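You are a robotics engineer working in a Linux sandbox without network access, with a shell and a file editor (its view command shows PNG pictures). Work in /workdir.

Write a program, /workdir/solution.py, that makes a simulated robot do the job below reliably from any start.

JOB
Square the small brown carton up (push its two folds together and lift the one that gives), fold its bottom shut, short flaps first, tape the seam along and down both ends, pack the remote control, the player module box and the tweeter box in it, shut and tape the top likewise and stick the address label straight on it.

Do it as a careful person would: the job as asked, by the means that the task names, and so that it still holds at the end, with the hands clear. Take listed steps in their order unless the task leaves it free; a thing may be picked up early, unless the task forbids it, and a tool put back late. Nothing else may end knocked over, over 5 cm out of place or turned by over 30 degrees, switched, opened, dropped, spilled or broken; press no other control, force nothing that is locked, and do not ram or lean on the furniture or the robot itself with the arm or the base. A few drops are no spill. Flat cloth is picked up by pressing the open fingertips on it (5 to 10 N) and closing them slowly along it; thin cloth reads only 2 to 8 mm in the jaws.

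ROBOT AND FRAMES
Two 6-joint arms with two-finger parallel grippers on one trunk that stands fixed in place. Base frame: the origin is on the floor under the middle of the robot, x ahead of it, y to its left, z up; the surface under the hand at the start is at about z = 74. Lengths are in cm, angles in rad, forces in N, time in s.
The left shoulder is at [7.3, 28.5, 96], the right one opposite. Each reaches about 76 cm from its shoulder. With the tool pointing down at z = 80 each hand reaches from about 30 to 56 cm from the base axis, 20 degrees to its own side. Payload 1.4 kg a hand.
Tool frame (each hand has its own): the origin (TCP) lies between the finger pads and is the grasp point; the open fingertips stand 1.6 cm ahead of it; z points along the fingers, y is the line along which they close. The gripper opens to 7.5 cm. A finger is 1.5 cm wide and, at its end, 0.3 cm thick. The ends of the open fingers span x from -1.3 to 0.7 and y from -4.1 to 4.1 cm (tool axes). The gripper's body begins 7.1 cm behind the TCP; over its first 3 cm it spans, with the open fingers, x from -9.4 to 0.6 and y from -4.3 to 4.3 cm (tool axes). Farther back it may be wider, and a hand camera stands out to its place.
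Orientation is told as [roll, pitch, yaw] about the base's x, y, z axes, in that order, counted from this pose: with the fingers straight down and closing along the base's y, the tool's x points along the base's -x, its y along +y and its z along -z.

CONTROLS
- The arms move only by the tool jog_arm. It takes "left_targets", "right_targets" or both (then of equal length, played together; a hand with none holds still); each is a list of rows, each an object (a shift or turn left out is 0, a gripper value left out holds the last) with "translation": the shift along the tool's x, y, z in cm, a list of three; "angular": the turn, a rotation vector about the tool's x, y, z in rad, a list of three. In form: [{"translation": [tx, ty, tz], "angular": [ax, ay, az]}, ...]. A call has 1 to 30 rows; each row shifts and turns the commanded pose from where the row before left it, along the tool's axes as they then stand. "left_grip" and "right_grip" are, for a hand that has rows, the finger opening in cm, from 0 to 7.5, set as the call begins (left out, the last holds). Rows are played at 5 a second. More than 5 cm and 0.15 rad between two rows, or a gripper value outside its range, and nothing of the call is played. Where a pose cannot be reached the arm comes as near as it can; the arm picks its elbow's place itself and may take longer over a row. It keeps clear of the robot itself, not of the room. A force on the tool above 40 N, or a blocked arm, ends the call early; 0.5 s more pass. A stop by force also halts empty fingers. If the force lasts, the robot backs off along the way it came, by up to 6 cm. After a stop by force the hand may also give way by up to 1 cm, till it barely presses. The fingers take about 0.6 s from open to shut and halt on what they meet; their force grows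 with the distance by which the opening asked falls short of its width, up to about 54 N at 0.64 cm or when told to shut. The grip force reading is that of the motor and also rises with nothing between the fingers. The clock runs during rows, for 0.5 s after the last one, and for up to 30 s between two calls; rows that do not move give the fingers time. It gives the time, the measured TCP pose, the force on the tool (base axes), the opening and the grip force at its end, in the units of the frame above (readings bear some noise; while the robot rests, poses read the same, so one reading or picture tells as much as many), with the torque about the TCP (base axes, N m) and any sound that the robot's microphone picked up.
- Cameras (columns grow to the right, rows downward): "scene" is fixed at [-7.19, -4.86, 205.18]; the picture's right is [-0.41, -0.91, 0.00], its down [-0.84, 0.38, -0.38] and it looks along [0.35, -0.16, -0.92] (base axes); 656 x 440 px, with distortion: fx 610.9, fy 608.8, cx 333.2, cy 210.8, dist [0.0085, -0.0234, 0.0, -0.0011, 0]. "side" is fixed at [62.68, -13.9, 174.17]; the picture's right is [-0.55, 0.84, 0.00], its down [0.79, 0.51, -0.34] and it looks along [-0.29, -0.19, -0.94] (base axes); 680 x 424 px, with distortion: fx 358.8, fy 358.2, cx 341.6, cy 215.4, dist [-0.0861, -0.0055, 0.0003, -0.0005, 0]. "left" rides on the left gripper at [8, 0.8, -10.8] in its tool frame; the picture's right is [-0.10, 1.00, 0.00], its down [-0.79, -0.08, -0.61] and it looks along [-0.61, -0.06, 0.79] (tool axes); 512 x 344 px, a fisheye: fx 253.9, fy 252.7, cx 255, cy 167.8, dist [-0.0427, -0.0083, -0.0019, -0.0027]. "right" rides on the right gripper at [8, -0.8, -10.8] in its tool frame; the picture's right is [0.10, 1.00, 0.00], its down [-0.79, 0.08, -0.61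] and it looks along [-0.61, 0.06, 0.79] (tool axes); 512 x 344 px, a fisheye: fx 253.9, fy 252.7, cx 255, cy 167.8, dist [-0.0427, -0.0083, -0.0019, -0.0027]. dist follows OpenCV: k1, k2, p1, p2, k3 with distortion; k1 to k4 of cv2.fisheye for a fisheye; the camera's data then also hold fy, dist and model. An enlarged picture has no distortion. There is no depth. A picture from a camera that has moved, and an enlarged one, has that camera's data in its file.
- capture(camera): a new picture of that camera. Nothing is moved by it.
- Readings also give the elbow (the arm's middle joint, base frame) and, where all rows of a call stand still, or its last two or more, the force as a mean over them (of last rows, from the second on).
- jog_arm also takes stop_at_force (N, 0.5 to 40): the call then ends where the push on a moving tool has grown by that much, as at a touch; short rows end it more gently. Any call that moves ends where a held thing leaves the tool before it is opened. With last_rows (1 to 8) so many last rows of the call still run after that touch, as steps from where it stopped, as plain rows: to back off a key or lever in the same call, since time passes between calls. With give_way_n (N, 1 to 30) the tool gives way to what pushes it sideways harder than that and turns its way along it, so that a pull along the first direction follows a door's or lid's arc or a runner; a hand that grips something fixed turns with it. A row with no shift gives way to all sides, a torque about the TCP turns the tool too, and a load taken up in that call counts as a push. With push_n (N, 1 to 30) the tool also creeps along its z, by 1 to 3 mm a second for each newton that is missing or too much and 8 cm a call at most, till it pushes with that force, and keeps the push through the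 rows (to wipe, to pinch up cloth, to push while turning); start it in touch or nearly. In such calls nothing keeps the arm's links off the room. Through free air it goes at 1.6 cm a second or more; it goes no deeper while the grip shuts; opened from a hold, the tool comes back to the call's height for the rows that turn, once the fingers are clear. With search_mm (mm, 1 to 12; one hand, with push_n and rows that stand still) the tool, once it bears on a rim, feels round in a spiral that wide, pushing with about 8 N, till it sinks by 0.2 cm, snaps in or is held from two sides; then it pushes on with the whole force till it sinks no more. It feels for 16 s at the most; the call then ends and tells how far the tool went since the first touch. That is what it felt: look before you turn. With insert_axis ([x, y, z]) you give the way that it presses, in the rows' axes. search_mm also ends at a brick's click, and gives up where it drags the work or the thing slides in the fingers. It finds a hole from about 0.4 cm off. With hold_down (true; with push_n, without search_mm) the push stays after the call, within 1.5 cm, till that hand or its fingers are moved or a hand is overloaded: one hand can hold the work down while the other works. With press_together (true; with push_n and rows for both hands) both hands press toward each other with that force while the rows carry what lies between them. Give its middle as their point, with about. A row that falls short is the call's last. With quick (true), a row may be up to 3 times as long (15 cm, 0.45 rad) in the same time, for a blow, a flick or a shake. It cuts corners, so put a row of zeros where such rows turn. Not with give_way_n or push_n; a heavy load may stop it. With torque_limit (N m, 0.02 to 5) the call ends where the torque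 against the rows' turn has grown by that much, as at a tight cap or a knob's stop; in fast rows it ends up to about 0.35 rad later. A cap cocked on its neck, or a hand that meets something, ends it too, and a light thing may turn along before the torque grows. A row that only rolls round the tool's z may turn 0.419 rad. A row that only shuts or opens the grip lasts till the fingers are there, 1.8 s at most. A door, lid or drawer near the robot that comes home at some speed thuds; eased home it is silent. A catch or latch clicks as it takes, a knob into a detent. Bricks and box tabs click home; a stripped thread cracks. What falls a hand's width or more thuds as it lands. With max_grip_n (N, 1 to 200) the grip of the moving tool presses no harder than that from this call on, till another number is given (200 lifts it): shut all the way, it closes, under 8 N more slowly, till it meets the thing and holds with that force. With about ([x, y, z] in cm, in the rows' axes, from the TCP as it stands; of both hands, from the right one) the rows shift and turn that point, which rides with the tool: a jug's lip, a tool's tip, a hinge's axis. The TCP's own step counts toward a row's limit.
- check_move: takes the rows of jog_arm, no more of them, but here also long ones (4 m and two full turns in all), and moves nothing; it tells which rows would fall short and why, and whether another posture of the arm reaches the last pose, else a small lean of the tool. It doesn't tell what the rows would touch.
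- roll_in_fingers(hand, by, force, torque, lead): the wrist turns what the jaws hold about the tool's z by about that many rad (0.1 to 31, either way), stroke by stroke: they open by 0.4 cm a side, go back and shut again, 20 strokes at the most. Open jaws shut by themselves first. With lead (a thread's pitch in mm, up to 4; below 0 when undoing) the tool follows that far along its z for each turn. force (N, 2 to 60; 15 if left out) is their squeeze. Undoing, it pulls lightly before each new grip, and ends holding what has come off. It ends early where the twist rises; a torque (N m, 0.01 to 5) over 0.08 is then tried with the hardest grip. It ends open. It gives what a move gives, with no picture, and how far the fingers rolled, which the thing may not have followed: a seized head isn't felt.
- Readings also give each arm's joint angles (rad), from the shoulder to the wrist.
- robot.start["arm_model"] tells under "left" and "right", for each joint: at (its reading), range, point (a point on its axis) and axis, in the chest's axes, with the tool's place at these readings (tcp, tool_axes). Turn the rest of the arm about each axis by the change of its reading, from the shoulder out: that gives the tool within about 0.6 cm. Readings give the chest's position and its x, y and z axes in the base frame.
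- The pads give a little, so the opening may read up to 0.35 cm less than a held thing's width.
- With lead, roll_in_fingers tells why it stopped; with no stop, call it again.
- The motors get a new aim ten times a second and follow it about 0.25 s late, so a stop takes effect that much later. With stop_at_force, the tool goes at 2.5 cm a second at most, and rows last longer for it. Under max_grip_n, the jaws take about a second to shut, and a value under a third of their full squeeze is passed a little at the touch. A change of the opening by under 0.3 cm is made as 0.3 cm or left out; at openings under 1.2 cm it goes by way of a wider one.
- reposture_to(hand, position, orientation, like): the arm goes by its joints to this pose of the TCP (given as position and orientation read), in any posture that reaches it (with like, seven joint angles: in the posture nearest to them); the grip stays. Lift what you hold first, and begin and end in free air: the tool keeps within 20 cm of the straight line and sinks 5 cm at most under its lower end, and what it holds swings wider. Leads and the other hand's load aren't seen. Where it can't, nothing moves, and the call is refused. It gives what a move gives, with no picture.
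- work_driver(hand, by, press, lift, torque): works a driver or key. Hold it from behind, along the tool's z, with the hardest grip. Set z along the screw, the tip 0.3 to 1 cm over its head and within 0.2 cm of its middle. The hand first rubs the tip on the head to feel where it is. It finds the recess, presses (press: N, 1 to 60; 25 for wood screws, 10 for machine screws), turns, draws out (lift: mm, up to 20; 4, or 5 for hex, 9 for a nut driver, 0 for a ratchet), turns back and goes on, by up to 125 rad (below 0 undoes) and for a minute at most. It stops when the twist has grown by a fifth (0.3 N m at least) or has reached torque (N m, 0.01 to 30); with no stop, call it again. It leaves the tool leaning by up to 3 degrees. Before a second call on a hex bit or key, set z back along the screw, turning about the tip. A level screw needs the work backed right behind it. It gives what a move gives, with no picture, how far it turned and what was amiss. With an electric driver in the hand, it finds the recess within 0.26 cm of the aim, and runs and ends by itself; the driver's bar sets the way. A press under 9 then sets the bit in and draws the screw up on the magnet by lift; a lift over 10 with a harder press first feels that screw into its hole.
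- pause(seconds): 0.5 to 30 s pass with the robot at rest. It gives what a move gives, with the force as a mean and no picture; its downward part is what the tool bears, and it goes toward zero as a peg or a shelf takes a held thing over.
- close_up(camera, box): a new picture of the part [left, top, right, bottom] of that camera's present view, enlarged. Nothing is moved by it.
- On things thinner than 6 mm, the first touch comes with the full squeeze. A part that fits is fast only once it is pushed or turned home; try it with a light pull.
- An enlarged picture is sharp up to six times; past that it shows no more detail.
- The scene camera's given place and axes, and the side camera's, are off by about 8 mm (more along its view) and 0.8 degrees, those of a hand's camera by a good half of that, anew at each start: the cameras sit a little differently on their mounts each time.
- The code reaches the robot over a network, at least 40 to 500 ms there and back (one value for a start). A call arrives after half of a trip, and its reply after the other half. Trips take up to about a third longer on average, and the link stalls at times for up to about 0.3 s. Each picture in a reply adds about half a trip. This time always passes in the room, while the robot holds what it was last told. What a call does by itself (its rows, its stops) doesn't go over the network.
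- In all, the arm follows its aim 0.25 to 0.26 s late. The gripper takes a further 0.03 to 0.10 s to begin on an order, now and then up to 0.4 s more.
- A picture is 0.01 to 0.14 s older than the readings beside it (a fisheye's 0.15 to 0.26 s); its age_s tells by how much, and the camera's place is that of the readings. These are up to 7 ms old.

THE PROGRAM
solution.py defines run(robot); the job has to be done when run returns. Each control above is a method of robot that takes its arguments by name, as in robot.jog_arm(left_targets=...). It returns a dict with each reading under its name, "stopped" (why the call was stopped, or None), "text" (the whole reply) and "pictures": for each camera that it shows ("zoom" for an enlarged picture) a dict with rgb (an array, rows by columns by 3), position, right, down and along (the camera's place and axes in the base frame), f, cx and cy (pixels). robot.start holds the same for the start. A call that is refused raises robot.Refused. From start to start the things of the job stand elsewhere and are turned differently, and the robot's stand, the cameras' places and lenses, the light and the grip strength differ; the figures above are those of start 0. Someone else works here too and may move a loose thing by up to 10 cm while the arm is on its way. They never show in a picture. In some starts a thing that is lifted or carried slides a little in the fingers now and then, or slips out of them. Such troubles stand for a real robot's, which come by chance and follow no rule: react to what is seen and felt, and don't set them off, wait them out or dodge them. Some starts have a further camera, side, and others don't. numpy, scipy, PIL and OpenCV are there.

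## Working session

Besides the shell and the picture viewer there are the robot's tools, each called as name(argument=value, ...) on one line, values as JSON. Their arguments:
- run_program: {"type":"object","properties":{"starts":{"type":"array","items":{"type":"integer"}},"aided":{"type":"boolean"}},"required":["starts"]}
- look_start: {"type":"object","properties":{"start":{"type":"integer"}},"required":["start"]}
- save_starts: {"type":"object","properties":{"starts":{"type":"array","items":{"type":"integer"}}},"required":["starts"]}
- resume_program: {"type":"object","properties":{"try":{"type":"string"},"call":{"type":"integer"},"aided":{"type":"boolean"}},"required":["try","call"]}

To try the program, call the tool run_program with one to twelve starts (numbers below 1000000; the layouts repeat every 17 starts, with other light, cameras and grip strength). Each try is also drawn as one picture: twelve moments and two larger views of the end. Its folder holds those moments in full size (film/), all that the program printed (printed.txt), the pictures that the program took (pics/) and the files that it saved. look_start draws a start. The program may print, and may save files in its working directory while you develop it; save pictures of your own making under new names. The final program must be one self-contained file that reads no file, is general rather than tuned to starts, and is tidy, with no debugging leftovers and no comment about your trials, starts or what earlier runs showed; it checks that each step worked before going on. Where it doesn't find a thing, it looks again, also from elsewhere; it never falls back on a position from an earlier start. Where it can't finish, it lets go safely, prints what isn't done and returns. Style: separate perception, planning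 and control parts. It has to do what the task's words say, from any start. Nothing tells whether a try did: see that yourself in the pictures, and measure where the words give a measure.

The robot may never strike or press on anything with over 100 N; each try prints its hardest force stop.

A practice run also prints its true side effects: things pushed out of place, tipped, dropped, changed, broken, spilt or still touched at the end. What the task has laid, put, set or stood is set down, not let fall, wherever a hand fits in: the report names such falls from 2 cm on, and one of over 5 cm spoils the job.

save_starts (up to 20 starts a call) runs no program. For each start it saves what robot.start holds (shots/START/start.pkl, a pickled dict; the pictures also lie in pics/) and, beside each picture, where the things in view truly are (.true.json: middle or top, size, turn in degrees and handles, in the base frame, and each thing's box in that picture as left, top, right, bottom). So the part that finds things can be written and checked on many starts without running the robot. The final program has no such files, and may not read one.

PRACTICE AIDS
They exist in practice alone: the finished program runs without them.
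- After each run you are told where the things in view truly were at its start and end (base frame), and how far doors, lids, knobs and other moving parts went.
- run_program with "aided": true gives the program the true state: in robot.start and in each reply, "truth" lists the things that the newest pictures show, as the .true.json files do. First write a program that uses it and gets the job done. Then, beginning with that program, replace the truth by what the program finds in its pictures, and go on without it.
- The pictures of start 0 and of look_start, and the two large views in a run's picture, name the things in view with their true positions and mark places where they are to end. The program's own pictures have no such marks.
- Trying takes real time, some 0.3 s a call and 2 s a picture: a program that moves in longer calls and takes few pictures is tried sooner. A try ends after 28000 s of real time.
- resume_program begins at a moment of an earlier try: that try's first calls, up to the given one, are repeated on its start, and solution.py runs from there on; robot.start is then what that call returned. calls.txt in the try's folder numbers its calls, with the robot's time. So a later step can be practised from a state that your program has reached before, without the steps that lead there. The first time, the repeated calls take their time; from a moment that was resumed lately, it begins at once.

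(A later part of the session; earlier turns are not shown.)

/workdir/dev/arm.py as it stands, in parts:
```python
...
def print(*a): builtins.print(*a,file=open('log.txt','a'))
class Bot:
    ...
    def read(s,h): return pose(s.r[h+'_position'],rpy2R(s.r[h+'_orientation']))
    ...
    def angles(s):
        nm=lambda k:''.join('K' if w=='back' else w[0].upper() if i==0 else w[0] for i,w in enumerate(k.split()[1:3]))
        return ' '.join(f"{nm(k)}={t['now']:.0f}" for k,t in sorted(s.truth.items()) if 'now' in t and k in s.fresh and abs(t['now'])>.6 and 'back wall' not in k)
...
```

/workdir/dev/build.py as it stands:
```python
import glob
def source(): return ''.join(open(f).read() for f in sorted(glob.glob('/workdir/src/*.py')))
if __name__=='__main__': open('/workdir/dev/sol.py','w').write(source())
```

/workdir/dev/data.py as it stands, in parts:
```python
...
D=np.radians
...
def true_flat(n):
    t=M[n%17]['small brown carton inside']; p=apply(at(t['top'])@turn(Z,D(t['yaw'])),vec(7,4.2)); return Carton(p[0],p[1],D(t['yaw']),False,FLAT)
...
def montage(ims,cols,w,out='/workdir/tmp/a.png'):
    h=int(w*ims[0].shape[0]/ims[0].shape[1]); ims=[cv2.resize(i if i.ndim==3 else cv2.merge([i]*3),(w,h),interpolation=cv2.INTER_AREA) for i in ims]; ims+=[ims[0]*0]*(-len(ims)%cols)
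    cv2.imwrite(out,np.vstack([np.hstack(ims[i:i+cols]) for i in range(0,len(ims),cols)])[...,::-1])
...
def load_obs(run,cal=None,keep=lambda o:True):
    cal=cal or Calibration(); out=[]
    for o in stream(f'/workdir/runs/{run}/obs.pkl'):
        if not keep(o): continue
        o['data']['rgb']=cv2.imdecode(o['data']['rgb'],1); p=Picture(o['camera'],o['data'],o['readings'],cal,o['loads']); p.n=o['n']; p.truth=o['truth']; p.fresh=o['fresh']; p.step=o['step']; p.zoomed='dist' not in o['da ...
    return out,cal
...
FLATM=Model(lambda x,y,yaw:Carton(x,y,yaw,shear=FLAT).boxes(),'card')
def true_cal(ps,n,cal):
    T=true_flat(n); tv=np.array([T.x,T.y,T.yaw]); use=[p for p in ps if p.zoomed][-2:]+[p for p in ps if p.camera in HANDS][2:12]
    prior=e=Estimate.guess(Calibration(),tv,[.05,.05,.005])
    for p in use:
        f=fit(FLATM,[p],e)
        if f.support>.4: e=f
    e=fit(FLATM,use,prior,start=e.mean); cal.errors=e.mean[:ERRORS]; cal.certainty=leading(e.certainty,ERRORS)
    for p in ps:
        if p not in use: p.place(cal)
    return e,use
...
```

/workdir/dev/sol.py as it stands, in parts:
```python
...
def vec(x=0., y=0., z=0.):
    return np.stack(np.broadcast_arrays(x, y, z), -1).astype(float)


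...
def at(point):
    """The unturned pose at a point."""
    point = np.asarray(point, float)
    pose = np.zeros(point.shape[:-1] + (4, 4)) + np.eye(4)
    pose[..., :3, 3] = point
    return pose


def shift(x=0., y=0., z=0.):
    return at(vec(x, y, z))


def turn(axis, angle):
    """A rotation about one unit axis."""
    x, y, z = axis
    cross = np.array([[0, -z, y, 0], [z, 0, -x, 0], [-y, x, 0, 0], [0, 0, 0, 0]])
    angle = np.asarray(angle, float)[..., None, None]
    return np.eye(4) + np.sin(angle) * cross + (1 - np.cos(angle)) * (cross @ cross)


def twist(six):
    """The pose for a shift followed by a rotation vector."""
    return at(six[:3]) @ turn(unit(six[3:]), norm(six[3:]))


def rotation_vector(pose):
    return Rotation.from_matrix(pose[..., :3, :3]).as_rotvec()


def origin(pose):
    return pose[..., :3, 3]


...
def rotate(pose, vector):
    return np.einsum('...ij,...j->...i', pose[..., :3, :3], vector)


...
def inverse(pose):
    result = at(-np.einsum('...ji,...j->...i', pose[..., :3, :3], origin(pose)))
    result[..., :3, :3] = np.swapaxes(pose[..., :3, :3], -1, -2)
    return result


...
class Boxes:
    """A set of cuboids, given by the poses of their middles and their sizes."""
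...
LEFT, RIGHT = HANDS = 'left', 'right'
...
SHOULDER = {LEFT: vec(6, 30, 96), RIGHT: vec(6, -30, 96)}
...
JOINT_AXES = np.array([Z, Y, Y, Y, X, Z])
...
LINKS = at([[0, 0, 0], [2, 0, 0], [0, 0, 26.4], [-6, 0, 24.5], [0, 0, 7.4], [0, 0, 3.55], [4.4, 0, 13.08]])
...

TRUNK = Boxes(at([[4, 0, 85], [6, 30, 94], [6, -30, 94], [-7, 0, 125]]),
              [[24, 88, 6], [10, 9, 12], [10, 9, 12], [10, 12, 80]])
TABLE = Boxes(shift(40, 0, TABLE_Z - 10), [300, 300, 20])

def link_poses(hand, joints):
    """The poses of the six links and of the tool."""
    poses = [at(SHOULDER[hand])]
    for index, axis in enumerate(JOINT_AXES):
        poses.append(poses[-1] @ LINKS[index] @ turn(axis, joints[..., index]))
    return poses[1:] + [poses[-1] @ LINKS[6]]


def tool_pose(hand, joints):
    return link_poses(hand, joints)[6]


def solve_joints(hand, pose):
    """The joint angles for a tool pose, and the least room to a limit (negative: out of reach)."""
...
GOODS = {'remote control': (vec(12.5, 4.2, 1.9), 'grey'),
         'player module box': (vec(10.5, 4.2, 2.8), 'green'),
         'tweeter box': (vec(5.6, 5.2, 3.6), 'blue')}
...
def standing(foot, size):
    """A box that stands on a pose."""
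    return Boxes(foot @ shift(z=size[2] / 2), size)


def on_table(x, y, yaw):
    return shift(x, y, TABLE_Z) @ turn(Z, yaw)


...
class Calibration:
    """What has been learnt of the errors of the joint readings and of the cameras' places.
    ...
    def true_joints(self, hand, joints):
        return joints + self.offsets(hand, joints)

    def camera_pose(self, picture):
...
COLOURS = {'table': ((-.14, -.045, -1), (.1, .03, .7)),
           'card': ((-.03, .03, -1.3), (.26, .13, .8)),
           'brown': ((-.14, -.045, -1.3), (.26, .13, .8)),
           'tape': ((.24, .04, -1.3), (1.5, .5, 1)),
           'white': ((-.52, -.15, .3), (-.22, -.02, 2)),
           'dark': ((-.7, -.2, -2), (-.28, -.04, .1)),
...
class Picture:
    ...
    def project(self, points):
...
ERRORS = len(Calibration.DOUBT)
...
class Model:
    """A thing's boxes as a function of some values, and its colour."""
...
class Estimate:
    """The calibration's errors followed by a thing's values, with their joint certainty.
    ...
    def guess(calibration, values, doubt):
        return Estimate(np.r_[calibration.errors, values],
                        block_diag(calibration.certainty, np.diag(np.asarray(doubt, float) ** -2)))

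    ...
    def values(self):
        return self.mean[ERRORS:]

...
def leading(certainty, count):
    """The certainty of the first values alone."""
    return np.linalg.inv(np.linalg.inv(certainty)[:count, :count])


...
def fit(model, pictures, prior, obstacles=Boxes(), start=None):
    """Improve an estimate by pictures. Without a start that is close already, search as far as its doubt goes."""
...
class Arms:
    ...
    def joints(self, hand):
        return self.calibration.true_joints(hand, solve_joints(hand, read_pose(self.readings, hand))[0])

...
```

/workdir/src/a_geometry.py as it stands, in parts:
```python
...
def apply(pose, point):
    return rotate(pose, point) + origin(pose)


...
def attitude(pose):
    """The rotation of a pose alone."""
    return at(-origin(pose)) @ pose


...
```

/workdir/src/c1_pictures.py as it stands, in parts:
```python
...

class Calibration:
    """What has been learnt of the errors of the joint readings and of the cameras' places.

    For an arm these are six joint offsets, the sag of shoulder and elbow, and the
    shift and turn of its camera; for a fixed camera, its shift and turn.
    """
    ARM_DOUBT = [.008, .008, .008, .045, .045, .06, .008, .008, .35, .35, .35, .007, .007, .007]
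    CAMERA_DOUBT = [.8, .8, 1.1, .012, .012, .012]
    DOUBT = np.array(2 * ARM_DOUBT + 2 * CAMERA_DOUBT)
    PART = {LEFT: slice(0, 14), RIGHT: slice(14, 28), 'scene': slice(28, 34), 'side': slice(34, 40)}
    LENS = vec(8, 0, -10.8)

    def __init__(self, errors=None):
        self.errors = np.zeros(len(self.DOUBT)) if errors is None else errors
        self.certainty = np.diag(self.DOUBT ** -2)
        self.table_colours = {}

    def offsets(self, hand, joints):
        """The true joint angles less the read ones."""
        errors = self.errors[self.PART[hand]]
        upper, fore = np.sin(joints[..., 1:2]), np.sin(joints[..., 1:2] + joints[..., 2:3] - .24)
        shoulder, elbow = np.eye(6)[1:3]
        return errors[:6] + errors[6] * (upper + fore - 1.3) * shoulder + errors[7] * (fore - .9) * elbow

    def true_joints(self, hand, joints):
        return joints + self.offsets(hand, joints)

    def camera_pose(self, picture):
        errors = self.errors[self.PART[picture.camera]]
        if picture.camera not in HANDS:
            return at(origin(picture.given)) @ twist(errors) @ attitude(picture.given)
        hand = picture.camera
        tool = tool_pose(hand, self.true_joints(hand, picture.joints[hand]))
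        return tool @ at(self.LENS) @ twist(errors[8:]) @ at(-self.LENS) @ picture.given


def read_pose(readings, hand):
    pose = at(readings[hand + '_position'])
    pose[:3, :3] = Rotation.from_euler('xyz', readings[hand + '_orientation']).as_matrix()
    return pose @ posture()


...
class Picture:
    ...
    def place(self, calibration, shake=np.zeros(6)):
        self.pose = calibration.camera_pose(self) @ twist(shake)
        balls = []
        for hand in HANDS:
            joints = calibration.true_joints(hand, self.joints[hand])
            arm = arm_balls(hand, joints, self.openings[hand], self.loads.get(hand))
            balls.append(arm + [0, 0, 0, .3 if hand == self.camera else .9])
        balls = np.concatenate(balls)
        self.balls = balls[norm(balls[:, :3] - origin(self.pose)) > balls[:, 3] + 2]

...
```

View /workdir/tmp/a.png

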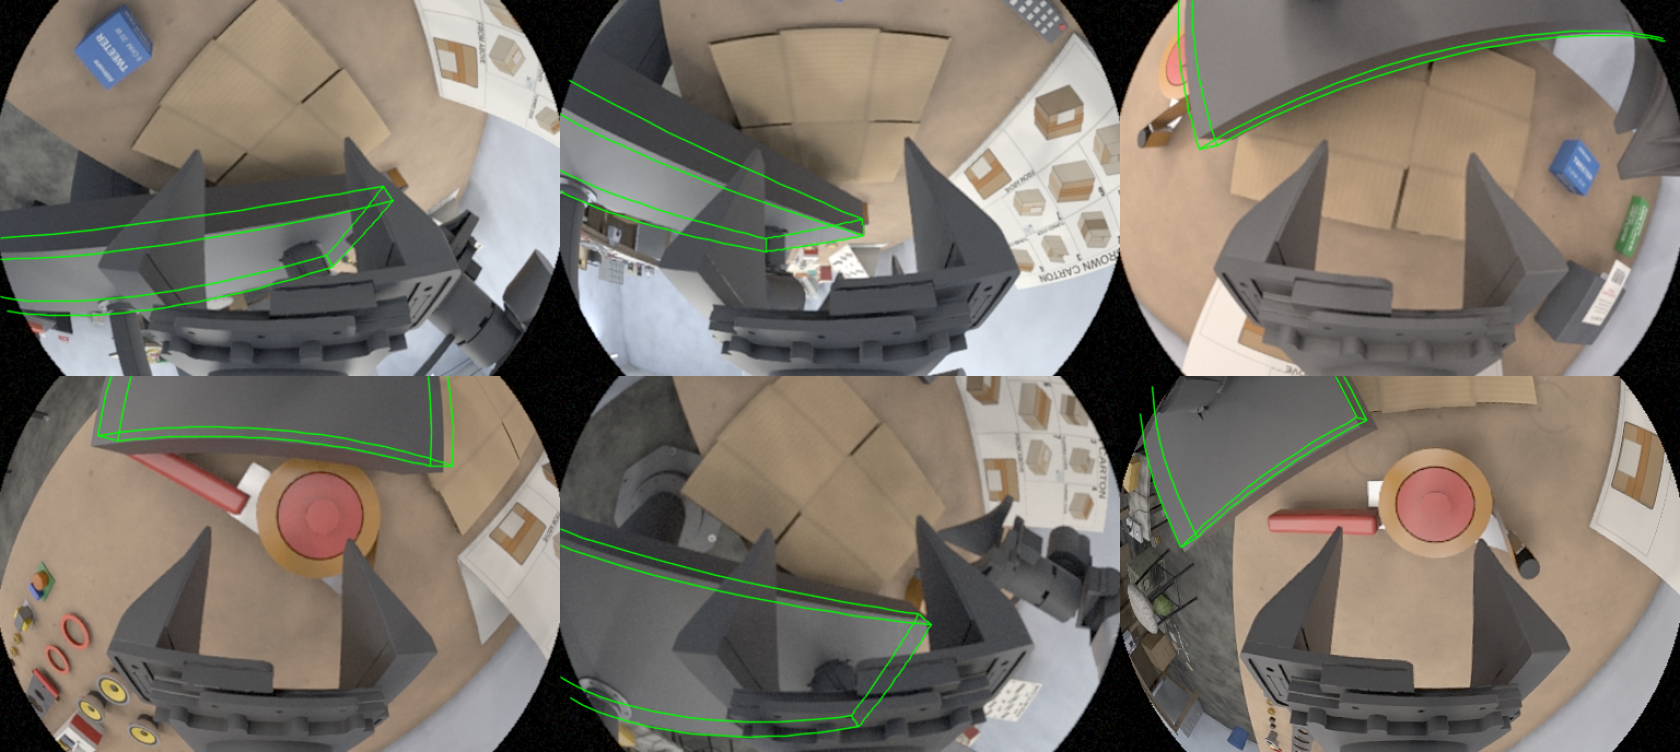

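```bash
cd /workdir; cat > tmp/c5.py <<'E'
import sys; sys.path.insert(0,'/workdir/dev')
from data import *
import sol
sol.COLOURS['plate']=((-.9,-.25,-2.5),(-.2,-.03,.1))
REST=Boxes(sol.TRUNK.poses[1:],sol.TRUNK.sizes[1:])
PL=Model(lambda xf,xb,y,zt,zb:Boxes(shift((xf+xb)/2,0,(zt+zb)/2),[24,86,5]) if 0 else Boxes(at([[xf-11,-y+42,zb+2],[xb+11,-y+42,zt-2],[xf-11,-y+42,zt-2]]),[[22,84,4]]*3),'plate')
v=np.array([16,-8,43,85,80.5])
for rep in range(2):
  V=[]
  for n in (0,7,2,49,23,33):
    sol.TRUNK=REST+Boxes(shift((v[0]+v[1])/2,0,(v[3]+v[4])/2),[v[0]-v[1]+1,2*v[2]+1,v[3]-v[4]+1])
    ps,cal=load_obs(f'046_start{n}'); e,use=true_cal(ps,n,cal); sol.TRUNK=REST
    f=fit(PL,[p for p in ps if p.camera in HANDS][2:15]+[p for p in ps if p.camera not in HANDS and not p.zoomed][-2:],Estimate.guess(cal,v,[.7]*5)); V.append(f.values)
    print(n,f.values,f.doubt,round(f.support,2),e.mean[17:20]*57)
  v=np.median(V,0)
E
python3 tmp/c5.py
```

```text
0 [16.4  -7.8  43.31 85.86 79.52] [0.1  0.22 0.12 0.14 0.17] 0.55 [0.1  1.69 1.77]
7 [15.64 -8.38 43.21 85.24 78.89] [0.11 0.33 0.13 0.21 0.2 ] 0.46 [ 4.88 -2.05 -2.38]
2 [16.33 -7.69 43.   86.11 79.59] [0.1  0.28 0.16 0.18 0.17] 0.54 [-1.36 -1.39  0.88]
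49 [16.84 -7.08 42.81 85.96 79.69] [0.1  0.2  0.13 0.18 0.16] 0.61 [-2.56 -0.16  0.69]
23 [16.11 -8.01 43.44 85.59 79.42] [0.09 0.21 0.12 0.19 0.19] 0.58 [ 1.13  0.71 -0.62]
33 [15.94 -8.25 43.3  85.3  79.13] [0.08 0.45 0.11 0.13 0.14] 0.75 [1.55 0.44 0.96]
0 [16.32 -7.88 43.42 85.82 79.38] [0.1  0.22 0.11 0.14 0.17] 0.55 [0.11 1.7  1.83]
7 [15.52 -8.44 43.28 85.04 78.73] [0.11 0.33 0.13 0.22 0.2 ] 0.47 [ 5.15 -2.33 -2.15]
2 [16.31 -7.63 43.02 86.16 79.54] [0.1  0.28 0.16 0.18 0.17] 0.54 [-1.35 -1.39  0.88]
49 [16.82 -7.07 42.81 85.99 79.66] [0.1  0.2  0.13 0.18 0.16] 0.61 [-2.56 -0.15  0.69]
23 [16.09 -7.98 43.44 85.66 79.34] [0.09 0.21 0.12 0.19 0.19] 0.58 [ 1.13  0.71 -0.62]
33 [15.94 -8.2  43.3  85.3  79.09] [0.08 0.46 0.11 0.13 0.14] 0.75 [1.55 0.45 0.96]
```

```bash
cd /workdir; python3 - <<'E'
p='/workdir/src/b_models.py'; s=open(p).read()
i=s.index("TRUNK = Boxes"); j=s.index("TABLE = Boxes")
s=s[:i]+"""TRUNK = Boxes(at([[4.1, 0, 82.5], [6, 30, 92.5], [6, -30, 92.5], [-6, 0, 125]]),
              [[24.4, 86.8, 6.4], [10, 9, 15], [10, 9, 15], [9, 10, 80]])
"""+s[j:]; open(p,'w').write(s)
E
python3 dev/build.py; cat > tmp/c6.py <<'E'
import sys; sys.path.insert(0,'/workdir/dev')
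from data import *
import sol
sol.COLOURS['plate']=((-.9,-.25,-2.5),(-.2,-.03,.1))
FULL=sol.TRUNK; REST=Boxes(FULL.poses[1:],FULL.sizes[1:]); out=[]
for n in (0,7,2,49,23,33):
    sol.HAND_SHAKE=np.array([.3]*3+[.012]*3); sol.TRUNK=FULL
    ps,cal=load_obs(f'046_start{n}'); e,use=true_cal(ps,n,cal); T=true_flat(n)
    sol.HAND_SHAKE=np.array([.01]*3+[.0003]*3)
    for p in [p for p in ps if p.camera in HANDS]:
        h=p.camera; c=Calibration(cal.errors.copy()); d=c.DOUBT*.001; d[c.PART[h]][8:]=[.8]*3+[.03]*3; c.certainty=np.diag(d**-2); S=[]
        items=[(FLATM,[T.x,T.y,T.yaw]),(Model(lambda x,y,a:Boxes(shift(x,y,82.5)@turn(Z,a),[24,86.4,6.2]),'plate'),[4.1,0,0])]
        for g,(sz,col) in GOODS.items():
            t=p.truth.get(g)
            if t: items.append((Model(lambda x,y,a,sz=t['size']:standing(on_table(x,y,a),sz),col),[*t['centre'][:2],D(t['yaw'])]))
        t=p.truth['address label']; items.append((Model(lambda x,y,a:Boxes(shift(x,y,81.5)@turn(Z,a),[6.2,10,.04]),'white'),[*t['centre'][:2],D(t['yaw'])]))
        for k,(m,v) in enumerate(items):
            sol.TRUNK=REST if k==1 else FULL
            f=fit(m,[p],Estimate.guess(c,v,[.05,.05,.005 if k!=1 else .001])); S.append(f.support)
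            if f.support>.4: c.errors=f.mean[:ERRORS]; c.certainty=leading(f.certainty,ERRORS)
        C=np.linalg.inv(c.certainty)[c.PART[h],c.PART[h]][8:,8:]
        tool=c.camera_pose(p)@inverse(p.given)
        out.append(dict(n=n,h=h,q=p.joints[h],tool=tool,C=C,S=S,call=p.n))
pickle.dump(out,open('/workdir/tmp/poses.pkl','wb'))
E
python3 tmp/c6.py; cat > tmp/c7.py <<'E'
import sys; sys.path.insert(0,'/workdir/dev')
from data import *
from scipy.optimize import least_squares
O=pickle.load(open('/workdir/tmp/poses.pkl','rb')); L=at(Calibration.LENS)
for n in (7,49,33):
  for h in HANDS:
    print(n,h)
    for o in O:
        if o['n']==n and o['h']==h and np.sqrt(np.diag(o['C']))[3:].max()<.012: print(o['q'].round(1),np.degrees(solve_joints(h,o['tool'])[0]-o['q']).round(1),(origin(o['tool'])-origin(tool_pose(h,o['q']))).round(1),np.degrees(np.sqrt(np.diag(o['C']))[3:].max()).round(1))
E
python3 tmp/c7.py
```

```text
7 left
[-0.9  0.5  1.3  1.4 -0.  -0.9] [ 1.6  1.4 -1.3  1.3 -0.9  4.5] [ 1.1  1.1 -0.3] 0.6
[-0.8  0.7  1.4  0.8  0.8 -0.1] [ 0.7  3.4 -4.6  4.1 -0.6  4. ] [ 1.   0.2 -0.8] 0.3
[-1.   0.8  1.   1.1  0.4  1.7] [-0.2  1.8 -2.3  2.8 -1.   2.7] [-0.   0.2 -0.6] 0.6
[-1.1  0.3  1.9  0.3  0.2  1.7] [ 0.2  1.6 -1.9  3.3 -0.3  3.4] [ 0.2  0.2 -0.7] 0.6
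[-1.2  0.5  1.3  0.9  0.2  0.5] [ 0.3  1.7 -1.6  1.7 -1.1  3.1] [ 0.7  0.3 -0.6] 0.5
[-0.7  0.6  1.3  1.1 -0.1  1.1] [-1.   3.  -3.9  2.9 -1.2  2. ] [ 0.1 -0.6 -0.4] 0.6
[-0.8  0.7  1.2  0.8 -0.3  1.1] [-0.6  3.2 -4.1  3.1 -1.3  2.5] [ 0.3 -0.5 -0.5] 0.5
[-1.   0.7  1.4  0.6 -0.3  1.2] [-0.1  3.2 -4.6  4.  -0.7  2.7] [ 0.4 -0.3 -0.6] 0.5
7 right
[-0.   0.4  1.4  1.3  0.  -0. ] [ 0.2  3.8 -5.   9.5 -1.3 -0.3] [-1.8  0.5  0.6] 0.7
[-0.3 -0.3  2.3  1.3 -0.2  1.1] [ 2.2  5.3 -1.7  3.5 -1.8  0.5] [-0.6  1.2  0.1] 0.7
[-0.4  0.3  2.   1.3 -0.3 -1.1] [ 1.   5.9 -6.9  9.6 -3.7 -1.3] [0.4 1.3 1.5] 0.6
[-0.2  0.2  2.1  1.2 -0.1  0.2] [ 0.9  7.  -7.4  9.  -2.2 -0.3] [0.4 0.8 1.5] 0.5
[ 0.1 -0.4  2.3  1.3  0.  -1.4] [-0.5  6.4 -1.8  4.  -1.8 -1.9] [-1.   0.3 -0.7] 0.6
49 left
[-0.9  0.5  1.1  1.5 -0.  -0.9] [ 0.6  0.1  0.3 -0.2  0.8  2.2] [ 0.1  0.3 -0.1] 0.6
[-0.9  0.7  1.4  0.8  0.8 -0.1] [ 0.5  0.9 -0.7  0.7  0.7  2.4] [ 0.3  0.2 -0.3] 0.3
[-1.   0.5  1.7  0.5  0.4  1.3] [ 0.5  0.7 -0.9  1.1  0.9  2.5] [ 0.3 -0.  -0.1] 0.4
[-1.2  0.8  0.9  1.1  0.1  1.2] [ 0.   0.9 -1.   0.8  0.5  2.2] [-0.  -0.2 -0.3] 0.5
[-1.   0.8  1.1  0.8  0.5  1.7] [-0.1 -0.8  1.9 -1.1 -0.   2.2] [-0.2  0.1 -0.1] 0.5
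[-1.   0.8  0.9  1.2  0.4  0.2] [ 0.6 -0.2  1.3 -0.8  0.6  2.1] [ 0.3  0.3 -0.4] 0.4
[-0.8  0.7  1.1  1.3  0.   0. ] [ 0.6  0.8 -1.2  1.   1.   2.4] [ 0.2  0.2 -0. ] 0.5
[-0.8  0.7  1.3  0.8 -0.  -0. ] [ 0.6  0.5 -0.3  0.2  1.4  2.6] [ 0.3  0.2 -0.2] 0.4
[-0.9  0.7  1.2  0.9  0.   0. ] [ 0.6  0.5 -0.4  0.5  1.   2.4] [ 0.2  0.3 -0.2] 0.4
[-0.9  0.8  1.3  1.1 -0.   0. ] [ 0.6  0.4 -0.5  0.4  0.7  2. ] [ 0.3  0.2 -0.1] 0.5
[-0.8  0.7  1.1  1.2  0.   0. ] [ 0.7  1.  -1.6  1.2  1.   2.5] [ 0.4  0.3 -0. ] 0.4
49 right
[ 0.  -0.1  1.7  1.5 -0.   0. ] [ 0.5 -3.3  1.6 -2.1 -0.7  0.4] [-0.1  0.4  0.3] 0.6
[ 0.3 -0.3  2.3  1.3  0.2 -1.1] [ 2.4 -4.1  1.  -0.1 -0.   2.4] [-0.4  0.6  0.5] 0.6
[-0.4  0.2  2.1  1.3 -0.2 -0.9] [-0.5 -4.1  4.1 -4.5  0.4 -1.2] [-0.2 -0.2 -0.5] 0.6
[-0.7 -0.1  2.2  1.3 -0.3  0.7] [-0.8 -3.3  1.4 -2.7 -0.  -0.7] [ 0.2 -0.5 -0.1] 0.6
[ 0.1  0.3  2.   1.3  0.  -0.3] [ 0.8 -4.8  4.5 -4.2 -0.7  0.7] [-0.5  0.5 -0.4] 0.7
33 left
[-0.8  0.3  1.5  1.3  0.  -0.8] [ 3.2  1.1 -3.2  6.1  2.1  0.5] [0.1 1.6 1.2] 0.5
[-1.1  0.4  1.8  0.3  0.2 -1.2] [ 2.8 -1.   1.3  4.3  2.7 -0. ] [ 0.5  2.4 -0.6] 0.3
[-0.8  0.9  1.1  0.8  0.7 -0.2] [ 2.8  2.1 -4.2  8.4  2.2  0.9] [0.7 2.1 0.4] 0.3
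[-0.9  0.5  1.5  0.5  0.4  1.3] [ 3.8  2.6 -5.1  8.1  3.6  1.1] [ 1.2  2.1 -0.4] 0.4
[-1.2  0.9  1.   0.9 -0.1  1.6] [ 1.9  2.6 -5.6  7.5  1.8 -0.5] [ 0.8  1.6 -0.5] 0.6
[-0.7  0.8  1.   1.2 -0.3  1.1] [ 2.4  3.2 -6.5  6.6  2.5 -0.3] [ 0.4  1.4 -0. ] 0.7
[-0.7  0.9  0.9  1.  -0.3  1.2] [  2.3   5.4 -11.4   9.9   3.1  -0.3] [ 0.5  1.4 -0.2] 0.5
[-0.8  1.   1.   1.1 -0.2  1.3] [ 2.4  4.4 -8.9  8.4  1.9 -0.4] [0.8 1.4 0. ] 0.6
33 right
[-0.   0.4  1.4  1.3 -0.  -0. ] [-0.1  0.4 -0.9  1.8  0.5  1.5] [-0.4 -0.1  0.2] 0.6
[-0.5  0.1  2.2  1.  -0.4  1.2] [ 0.2  0.1 -0.6  1.5  0.2  1.2] [-0.1  0.1  0.2] 0.7
[ 0.5 -0.4  2.2  1.2  0.2  1.2] [ 0.4 -0.4  0.2  1.2  1.2  1.7] [-0.3 -0.4 -0. ] 0.4
[-0.7 -0.   2.2  1.1 -0.5 -1.1] [-0.6  0.5 -0.2  1.3  0.1  0.6] [-0.5  0.2  0. ] 0.3
[-0.5  0.1  2.2  1.  -0.4 -0. ] [ 0.4 -0.8  0.2  1.1  0.5  2.2] [-0.3  0.4  0.3] 0.4
[-1.4 -0.3  2.3  1.3  0.2 -1.1] [-0.3  0.3 -0.9  2.6 -0.1  1.2] [-0.1  0.7  0.5] 0.6
```

```bash
cd /workdir; cat > tmp/c8.py <<'E'
import sys; sys.path.insert(0,'/workdir/dev')
from data import *
ims=[]
for n in (0,7,2,49,23,33):
    ps,cal=load_obs(f'046_start{n}')
    for h in HANDS:
        hs=[p for p in ps if p.camera==h][:6]; p=hs[0]; tool=tool_pose(h,p.joints[h])
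        im=np.uint8(np.mean([q.rgb for q in hs],0)); k=4; big=cv2.resize(im,None,fx=k,fy=k,interpolation=cv2.INTER_CUBIC)
        for s in(-1,1):
            P=p.project(apply(tool,np.array([[.5,s*3.75,-3],[.5,s*3.75,1.6],[-1.1,s*3.75,1.6],[-1.1,s*4.05,1.6],[.5,s*4.05,1.6],[.5,s*3.75,1.6]])))
            cv2.polylines(big,[np.int32((P+.5)*k)],False,(0,255,0),1)
        ims.append(big[105*k:205*k,150*k:360*k])
montage(ims,3,600)
E
python3 tmp/c8.py
```

```text
(no output)
```

View /workdir/tmp/a.png

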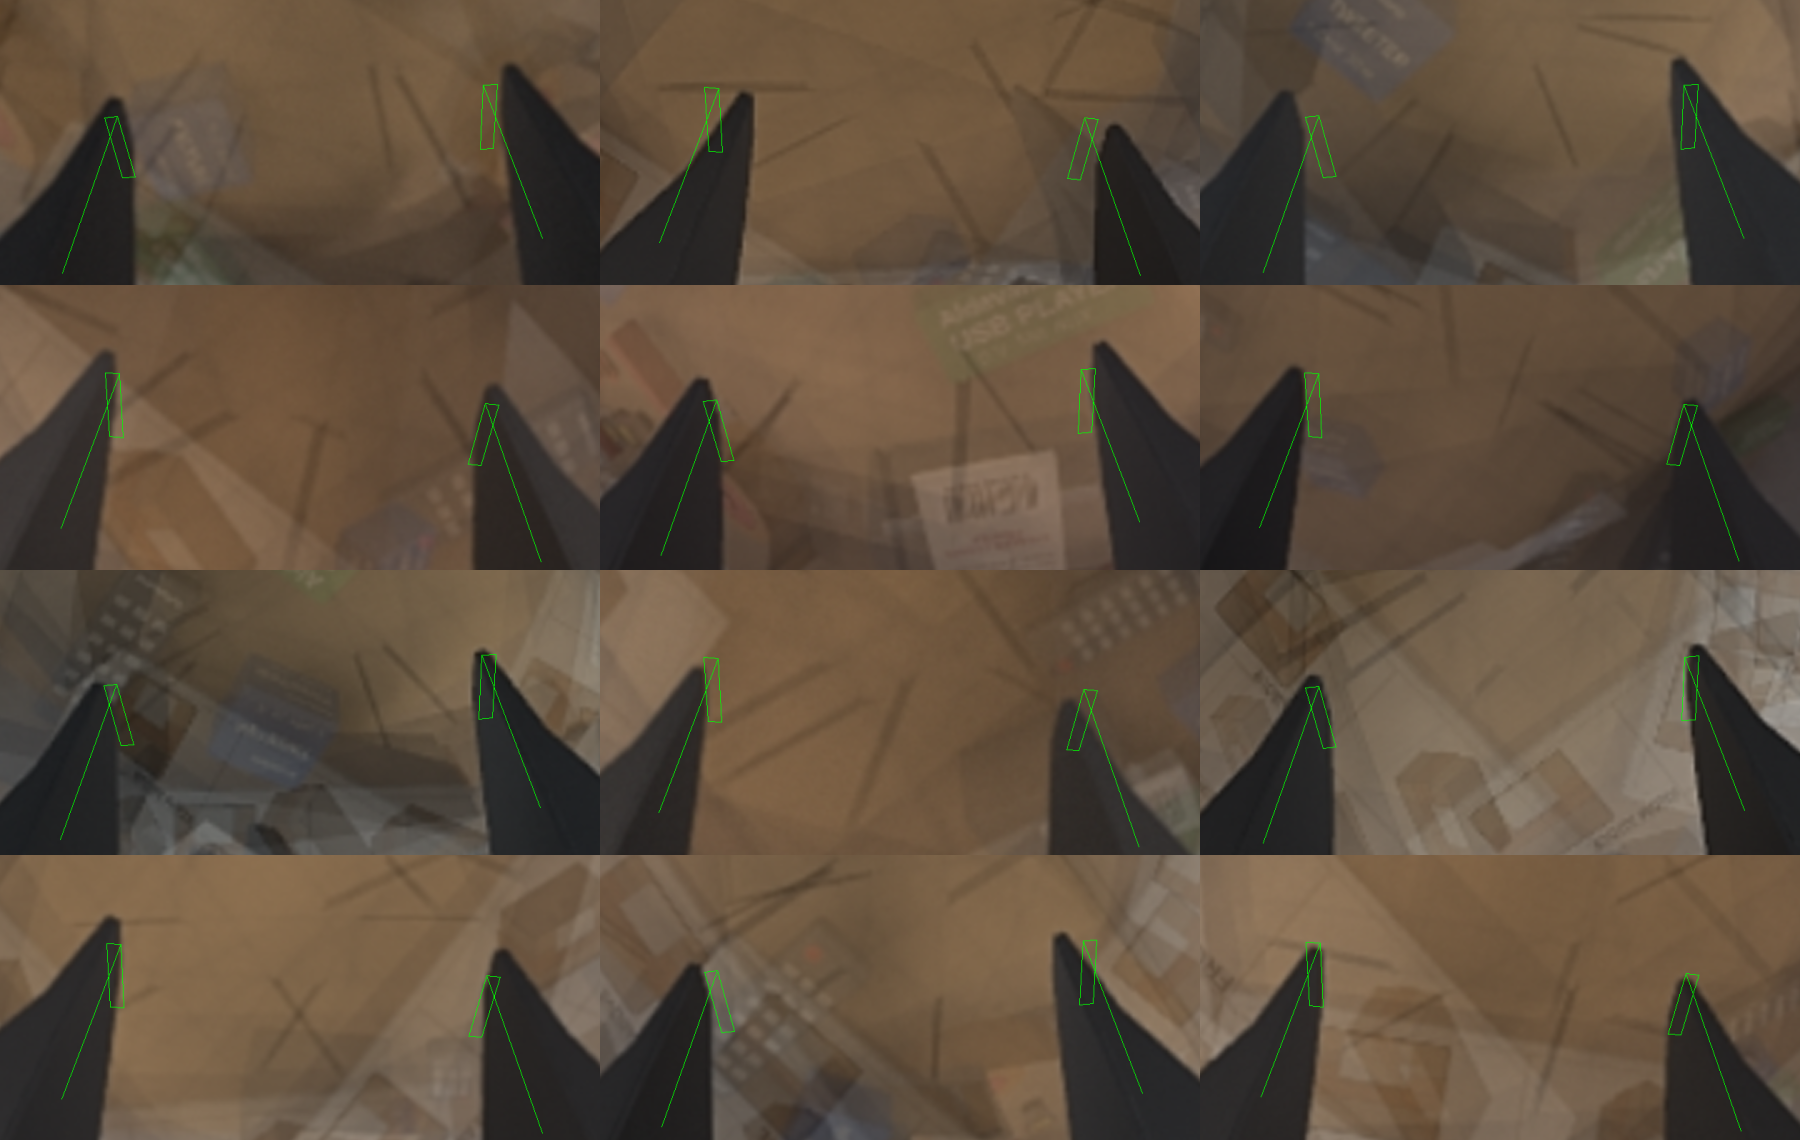

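```bash
cd /workdir; cat >> src/c3_fit.py <<'E'


def find_mount(calibration, pictures):
    """Learn how a hand's camera sits from where its pictures show the tips of the open fingers."""
    picture, hand = pictures[0], pictures[0].camera
    tips = vec(.75, [-3.9, 3.9], 1.7)

    def expected(errors):
        trial = Calibration(errors)
        tool = tool_pose(hand, trial.true_joints(hand, picture.joints[hand]))
        return picture.project(apply(picture.pose @ inverse(trial.camera_pose(picture)) @ tool, tips))

    red = cv2.GaussianBlur(np.percentile([picture.rgb[..., 0] for picture in pictures], 70, axis=0), (0, 0), .7)
    pixels, seen = expected(calibration.errors), []
    for column, row in pixels.astype(int):
        window = red[row - 25:row + 45, column - 30:column + 30]
        parts = ndimage.label(window < (np.percentile(window[-10:], 20) + np.median(window[:30])) / 2)[0]
        rows, columns = np.nonzero(parts == np.argmax(np.bincount(parts[-1], minlength=2)[1:]) + 1)
        if len(rows) < 100 or rows[0] == 0:
            return
        seen.append([column - 30 + columns[rows < rows[0] + 2].mean(), row - 25.5 + rows[0]])
    slopes = np.array([(expected(errors) - pixels).ravel() for errors in calibration.errors + 1e-4 * np.eye(ERRORS)]) / 1e-4
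    calibration.certainty = calibration.certainty + slopes @ slopes.T
    calibration.errors = calibration.errors + np.linalg.solve(calibration.certainty, slopes @ (seen - pixels).ravel())
E
python3 dev/build.py; python3 - <<'E'
p='/workdir/dev/data.py'; s=open(p).read()
s=s.replace("""    prior=e=Estimate.guess(Calibration(),tv,[.05,.05,.005])""","""    c0=Calibration()
    for h in HANDS: find_mount(c0,[p for p in ps if p.camera==h][:6])
    prior=e=Estimate.guess(c0,tv,[.05,.05,.005])"""); open(p,'w').write(s)
E
cat > tmp/c9.py <<'E'
import sys; sys.path.insert(0,'/workdir/dev')
from data import *
A=[];k=np.array([57]*8+[1]*3+[57]*3)
for n in (0,7,2,49,23,33):
    ps,cal=load_obs(f'046_start{n}'); old=pickle.load(open(f'/workdir/tmp/cal{n}.pkl','rb'))
    for h in HANDS:
        find_mount(cal,[p for p in ps if p.camera==h][:6]); a=(cal.errors[cal.PART[h]]*k)[8:]; A.append(a); print(n,h[0],a,(old.mean[cal.PART[h]]*k)[8:])
print(np.mean(A,0),np.std(A,0))
E
python3 tmp/c9.py
```

```text
0 l [-0.4  -0.31  0.41  0.07 -0.05  0.08] [-0.54 -0.36  0.19 -0.28 -0.33  0.14]
0 r [ 0.35 -0.56 -0.07  0.16  0.09  0.11] [ 0.09 -0.45 -0.1   0.18  0.1   0.15]
7 l [-0.47  0.3   0.24 -0.09 -0.09 -0.08] [-0.53  0.15  0.1  -0.05 -0.22 -0.01]
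7 r [-0.25  0.09  0.12  0.02 -0.05 -0.09] [-0.45 -0.06  0.09 -0.12  0.01 -0.01]
2 l [-0.56 -0.13  0.54 -0.04 -0.07  0.13] [-0.7  -0.14  0.28 -0.08 -0.16  0.07]
2 r [-0.15  0.2   0.53 -0.08  0.05  0.02] [-0.26  0.2   0.27  0.31 -0.19 -0.04]
49 l [ 0.09  0.16  0.14 -0.05  0.05 -0.02] [-0.04  0.18  0.09  0.13 -0.29 -0.02]
49 r [ 0.52  0.3  -0.03 -0.07  0.14 -0.09] [ 0.33  0.41 -0.2  -0.1  -0.03 -0.13]
23 l [-0.02 -0.09  0.07  0.02  0.01  0.02] [-0.13 -0.14 -0.03 -0.09 -0.21  0.03]
23 r [-0.41  0.01  0.17 -0.07 -0.09  0.13] [-0.42 -0.01  0.22 -0.25 -0.24 -0.  ]
33 l [ 0.24  0.44 -0.26 -0.05  0.03 -0.21] [ 0.3   0.43 -0.37 -0.06 -0.28 -0.15]
33 r [ 0.44  0.02 -0.13 -0.    0.1  -0.02] [ 0.27 -0.11 -0.2  -0.16 -0.26  0.03]
[-0.05  0.04  0.14 -0.02  0.01 -0.  ] [0.36 0.27 0.24 0.07 0.08 0.1 ]
```

```bash
cd /workdir; sed -i 's/tips = vec(.75, \[-3.9, 3.9\], 1.7)/tips = vec(.68, [-3.9, 3.9], 1.6)/' src/c3_fit.py; python3 dev/build.py
python3 - <<'E'
p='/workdir/tmp/c6.py'; s=open(p).read()
s=s.replace("tool=c.camera_pose(p)@inverse(p.given)","tool=c.camera_pose(p)@inverse(p.given); m=Calibration(); find_mount(m,[q for q in ps if q.camera==h][:6]); sl=np.r_[m.PART[h]][8:]")
s=s.replace("call=p.n)","call=p.n,m=m.errors[sl],mI=m.certainty[np.ix_(sl,sl)])"); open(p,'w').write(s)
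E
python3 tmp/c6.py; cat > tmp/c7.py <<'E'
import sys; sys.path.insert(0,'/workdir/dev')
from data import *
import sol
from scipy.optimize import least_squares
O=pickle.load(open('/workdir/tmp/poses.pkl','rb')); L=at(Calibration.LENS); L0=sol.LINKS.copy()
base=dict(off=[.008]*3+[.045,.045,.06],sag=[.008]*2,base=[1e-4]*3,tilt=[1e-6]*2,gain=[1e-6]*6,link=[1e-4]*2,wsag=[1e-6]*3,lash=[1e-6]*6)
def run(pr,show=False):
  tot=0;chi=0;N=0
  for n in (0,7,2,49,23,33):
   for h in HANDS:
    A=[o for o in O if o['n']==n and o['h']==h]; Q=np.array([o['q'] for o in A]); sg=np.sign(np.diff(Q,axis=0,prepend=Q[:1]))
    ok=[np.sqrt(np.diag(o['C']))[3:].max()<.02 for o in A]; A=[o for o,k in zip(A,ok) if k]; q=Q[ok]; sg=sg[ok]; Tm=np.array([o['tool'] for o in A])@L
    W=np.array([np.linalg.cholesky(np.linalg.inv(o['C']*.5+np.diag(np.array([.04]*3+[.001]*3)**2))).T for o in A]); Wm=np.linalg.cholesky(A[0]['mI']).T
    sd=np.concatenate(list(pr.values())); idx=dict(zip(pr,np.split(np.arange(len(sd)),np.cumsum([len(v) for v in pr.values()])[:-1])))
    P=link_poses(h,q); com=apply(P[6],vec(-3,0,-9)); gt=np.stack([(rotate(P[j],JOINT_AXES[j])*np.cross(com-origin(P[j]),-Z)).sum(1) for j in(3,4,5)],1)/10
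    def f(z):
        x=z[:-6]*sd; g={k:x[i] for k,i in idx.items()}; up,fo=np.sin(q[:,1]),np.sin(q[:,1]+q[:,2]-.24)
        t=q+g['off']+g['gain']*(q-[0,.4,1.5,1,0,0])+g['lash']*sg; t[:,1]+=g['sag'][0]*(up+fo-1.3); t[:,2]+=g['sag'][1]*(fo-.9); t[:,3:]+=gt*g['wsag']
        sol.LINKS[2,2,3]=L0[2,2,3]+g['link'][0]; sol.LINKS[3,2,3]=L0[3,2,3]+g['link'][1]
        T=at(SHOULDER[h])@twist(np.r_[g['base'],g['tilt'],0])@at(-SHOULDER[h])@tool_pose(h,t)@L@twist(A[0]['m']+np.linalg.solve(Wm,z[-6:])); Dl=inverse(Tm)@T
        return np.r_[(W@np.c_[origin(Dl),rotation_vector(Dl)][...,None]).ravel(),z]
    r=least_squares(f,np.zeros(len(sd)+6),loss='soft_l1',f_scale=2); tot+=r.cost+.5*np.linalg.slogdet(r.jac.T@r.jac)[1]; chi+=(r.fun[:6*len(A)]**2).sum(); N+=6*len(A)
    if show: print(n,h[0],*[(r.x[i]*sd[i]*(1 if k in('base','link') else 57)).round(1) for k,i in idx.items() if sd[i].max()>1e-3],round((r.fun[:6*len(A)]**2).mean(),1))
  return round(tot,1),round(chi/N,2)
if __name__=='__main__':
  for name,ch in [('base',{}),('off',dict(off=[.025]*3+[.045,.045,.06])),('shift',dict(base=[.5]*3)),('tilt',dict(tilt=[.01]*2)),('gain',dict(gain=[.01]*6)),('link',dict(link=[.3]*2)),('wsag',dict(wsag=[.02]*3)),('lash',dict(lash=[.003]*6)),('sag',dict(sag=[.03]*2))]: print(name,run({**base,**ch}))
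E
python3 tmp/c7.py
```

```text
base (np.float64(1454.2), np.float64(6.02))
off (np.float64(1409.0), np.float64(6.01))
shift (np.float64(924.5), np.float64(2.11))
tilt (np.float64(1240.5), np.float64(4.09))
gain (np.float64(1294.4), np.float64(3.98))
link (np.float64(1381.8), np.float64(5.32))
wsag (np.float64(1307.7), np.float64(4.83))
lash (np.float64(1368.7), np.float64(4.93))
sag (np.float64(1428.3), np.float64(5.7))
```

```bash
cd /workdir; python3 - <<'E'
import sys; sys.path.insert(0,'/workdir/tmp')
from c7 import *
print(M[15]['small brown carton inside']['top'],M[6]['small brown carton inside']['top'])
b={**base,'base':[.5]*3}
print(run(b,True))
for name,ch in [('off',dict(off=[.02]*3+[.045,.045,.06])),('off-',dict(off=[.004]*3+[.03,.03,.04])),('tilt',dict(tilt=[.007]*2)),('gain',dict(gain=[.005]*6)),('link',dict(link=[.2]*2)),('wsag',dict(wsag=[.01]*3)),('lash',dict(lash=[.002]*6)),('sag',dict(sag=[.02]*2)),('nosag',dict(sag=[1e-5]*2))]: print(name,run({**b,**ch}))
E
```

```text
[21.7, -22.8, 81.3] [43.1, -30.1, 81.3]
0 l [-0.5  0.  -0.1 -2.1 -1.8  3.5] [ 0.1 -0.1] [-0.8 -0.4 -0.1] 1.2
0 r [ 0.4 -0.6 -0.3  0.8  1.7  2.4] [-0.2  0.5] [-0.1 -0.  -0.3] 0.8
7 l [-0.4 -0.1  0.7  1.6 -1.2  2.2] [ 0.1 -0. ] [ 1.  -0.3 -0.3] 2.1
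7 r [-0.2 -0.6 -0.7 10.7 -1.7 -1.5] [1.  0.6] [ 3.2 -0.1 -1.5] 5.7
2 l [-0.6  0.   1.1 -0.  -1.9  0.8] [0.  0.3] [ 0.6 -0.2  0. ] 2.7
2 r [-0.6 -0.4 -0.1 -0.9 -1.4  0.8] [0.1 0.5] [-0.6 -0.3 -0.3] 1.5
49 l [-0.1  0.1 -0.2  0.5  0.5  1.6] [0.2 0. ] [ 0.4  0.1 -0.2] 1.0
49 r [ 0.  -0.2 -0.6 -4.2 -0.3  0.3] [-0.3  0.2] [-1.9  0.   0. ] 0.9
23 l [ 0.1  0.8  0.8 -1.8  0.4 -0.9] [ 1.7 -0.6] [-0.1  0.3  1.2] 4.3
23 r [ 0.  -0.1  0.6  1.3  1.1 -1.4] [ 0.1 -0.2] [ 0.7  0.3 -0. ] 1.7
33 l [ 0.4  0.2  0.1  3.9  2.  -2.2] [ 0.3 -0.2] [ 1.8  0.3 -0. ] 2.0
33 r [-0.2 -0.2  0.2  1.6  0.7  1.2] [0.2 0. ] [ 0.6 -0.  -0.1] 1.2
(np.float64(924.5), np.float64(2.11))
off (np.float64(937.0), np.float64(2.05))
off- (np.float64(926.3), np.float64(2.21))
tilt (np.float64(808.8), np.float64(1.43))
gain (np.float64(891.5), np.float64(1.66))
link (np.float64(924.7), np.float64(2.0))
wsag (np.float64(864.7), np.float64(1.8))
lash (np.float64(889.1), np.float64(1.55))
sag (np.float64(921.4), np.float64(2.0))
nosag (np.float64(946.5), np.float64(2.35))
```

```bash
cd /workdir; python3 - <<'E'
p='/workdir/src/c1_pictures.py'; s=open(p).read()
i=s.index("class Calibration"); j=s.index("def read_pose")
s=s[:i]+'''class Calibration:
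    """What has been learnt of the errors of the joint readings and of the cameras' places.

    For an arm these are six joint offsets, the sag of shoulder and elbow, the shift and tilt
    of its foot, and the shift and turn of its camera; for a fixed camera, its shift and turn.
    """
    ARM_DOUBT = [.007, .007, .008, .05, .035, .045, .008, .008, .35, .35, .25, .006, .006, .32, .32, .32, .006, .006, .006]
    CAMERA_DOUBT = [.8, .8, 1.1, .012, .012, .012]
    DOUBT = np.array(2 * ARM_DOUBT + 2 * CAMERA_DOUBT)
    PART = {LEFT: slice(0, 19), RIGHT: slice(19, 38), 'scene': slice(38, 44), 'side': slice(44, 50)}
    LENS = vec(8, 0, -10.8)
    # The readings are zeroed so that, in this posture, the joint offsets do not displace the TCP.
    ZEROED = np.array([0, .2, 1.7, np.pi - 1.9, 0, 0])

    def __init__(self, errors=None):
        self.errors = np.zeros(len(self.DOUBT)) if errors is None else errors
        self.certainty = np.diag(self.DOUBT ** -2)
        self.table_colours = {}

    def _offsets(self, hand, joints):
        errors = self.errors[self.PART[hand]]
        upper, fore = np.sin(joints[..., 1:2]), np.sin(joints[..., 1:2] + joints[..., 2:3] - .24)
        shoulder, elbow = np.eye(6)[1:3]
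        return errors[:6] + errors[6] * (upper + fore - 1.2) * shoulder + errors[7] * (fore - 1) * elbow

    def _foot(self, hand):
        errors = self.errors[self.PART[hand]]
        read, true = origin(tool_pose(hand, np.array([self.ZEROED, self.ZEROED + errors[:6]])))
        return at(read) @ twist(np.r_[errors[8:13], 0]) @ at(-true)

    def true_pose(self, hand, joints):
        """Where the tool is when the motors read these joint angles."""
        return self._foot(hand) @ tool_pose(hand, joints + self._offsets(hand, joints))

    def motor_joints(self, hand, pose):
        joints = solve_joints(hand, inverse(self._foot(hand)) @ pose)[0]
        return joints - self._offsets(hand, joints)

    def camera_pose(self, picture):
        errors = self.errors[self.PART[picture.camera]]
        if picture.camera not in HANDS:
            return at(origin(picture.given)) @ twist(errors) @ attitude(picture.given)
        tool = self.true_pose(picture.camera, picture.joints[picture.camera])
        return tool @ at(self.LENS) @ twist(errors[-6:]) @ at(-self.LENS) @ picture.given


'''+s[j:]
s=s.replace("joints = calibration.true_joints(hand, self.joints[hand])","joints = solve_joints(hand, calibration.true_pose(hand, self.joints[hand]))[0]")
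open(p,'w').write(s)
p='/workdir/src/c3_fit.py'; s=open(p).read()
s=s.replace("tool = tool_pose(hand, trial.true_joints(hand, picture.joints[hand]))","tool = trial.true_pose(hand, picture.joints[hand])"); open(p,'w').write(s)
p='/workdir/tmp/c6.py'; s=open(p).read()
s=s.replace("[8:,8:]","[13:,13:]").replace("[8:]","[13:]"); open(p,'w').write(s)
p='/workdir/tmp/c7.py'; s=open(p).read()
s=s.replace("T=at(SHOULDER[h])@twist(np.r_[g['base'],g['tilt'],0])@at(-SHOULDER[h])","a,b=origin(tool_pose(h,np.array([HOME,HOME+g['off']])));T=at(a)@twist(np.r_[g['base'],g['tilt'],0])@at(-b)").replace("def run","HOME=Calibration.ZEROED\ndef run"); open(p,'w').write(s)
E
python3 dev/build.py; python3 tmp/c6.py; python3 - <<'E'
import sys; sys.path.insert(0,'/workdir/tmp')
from c7 import *
b={**base,'base':[.3]*3,'tilt':[.006]*2}
print(run(b,True))
for name,ch in [('nobase',dict(base=[1e-3]*3)),('notilt',dict(tilt=[1e-5]*2)),('off',dict(off=[.02]*3+[.045,.045,.06])),('off-',dict(off=[.004]*3+[.03,.03,.04])),('gain',dict(gain=[.005]*6)),('link',dict(link=[.2]*2)),('wsag',dict(wsag=[.01]*3)),('lash',dict(lash=[.002]*6)),('sag',dict(sag=[.02]*2)),('nosag',dict(sag=[1e-5]*2))]: print(name,*run({**b,**ch}))
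E
```

```text
0 l [-0.4  0.1 -0.  -2.1 -1.9  3.6] [ 0.1 -0.1] [ 0.1  0.2 -0.2] [-0.1 -0. ] 1.2
0 r [ 0.5 -0.3 -0.3  0.7  1.7  2.5] [-0.1  0.4] [-0.2 -0.   0.1] [-0.3 -0.1] 0.6
7 l [-0.4  0.1  0.7  1.6 -0.8  2.4] [ 0.4 -0.1] [ 0.1 -0.1 -0.2] [ 0.1 -0.2] 1.3
7 r [-0.2 -0.3 -0.9 11.5 -1.4 -1.5] [1.  0.6] [-0.7  0.1  0.3] [ 0.2 -0.2] 3.5
2 l [-0.5  0.6  0.3  0.8 -1.4  1. ] [-0.2  0.1] [-0.   0.1 -0.1] [ 0.2 -1. ] 1.4
2 r [-0.4 -0.1  0.  -1.1 -1.6  1.1] [0.  0.3] [-0.3 -0.  -0. ] [-0.2 -0.7] 0.9
49 l [ 0.   0.2 -0.   0.5  1.   1.7] [0.2 0.1] [ 0.2 -0.1 -0. ] [ 0.2 -0.5] 0.8
49 r [-0.4 -0.4 -0.5 -4.5 -0.4 -0.4] [-0.3  0.2] [-0.1  0.1  0.2] [-0.2 -0.3] 0.4
23 l [ 0.4  0.5  0.5 -1.   1.3 -1.5] [-0.1 -0.6] [-0.1 -0.3  0.5] [ 1.  -0.8] 3.7
23 r [ 0.   0.1  0.5  1.4  1.4 -1.4] [-0.  -0.1] [-0.1 -0.1  0. ] [ 0.3 -0.7] 0.9
33 l [ 0.5  0.4  0.2  4.   2.4 -2. ] [ 0.4 -0.2] [ 0.1 -0.3  0.3] [-0.  -0.4] 1.3
33 r [0.  0.1 0.1 1.6 0.7 1.5] [0.1 0. ] [-0.2 -0.2 -0. ] [-0.  -0.5] 0.9
(np.float64(765.5), np.float64(1.48))
nobase 816.6 2.12
notilt 871.7 2.16
off 780.5 1.44
off- 765.2 1.54
gain 747.3 1.11
link 768.3 1.36
wsag 722.5 1.26
lash 762.6 1.19
sag 767.8 1.38
nosag 769.8 1.7
```

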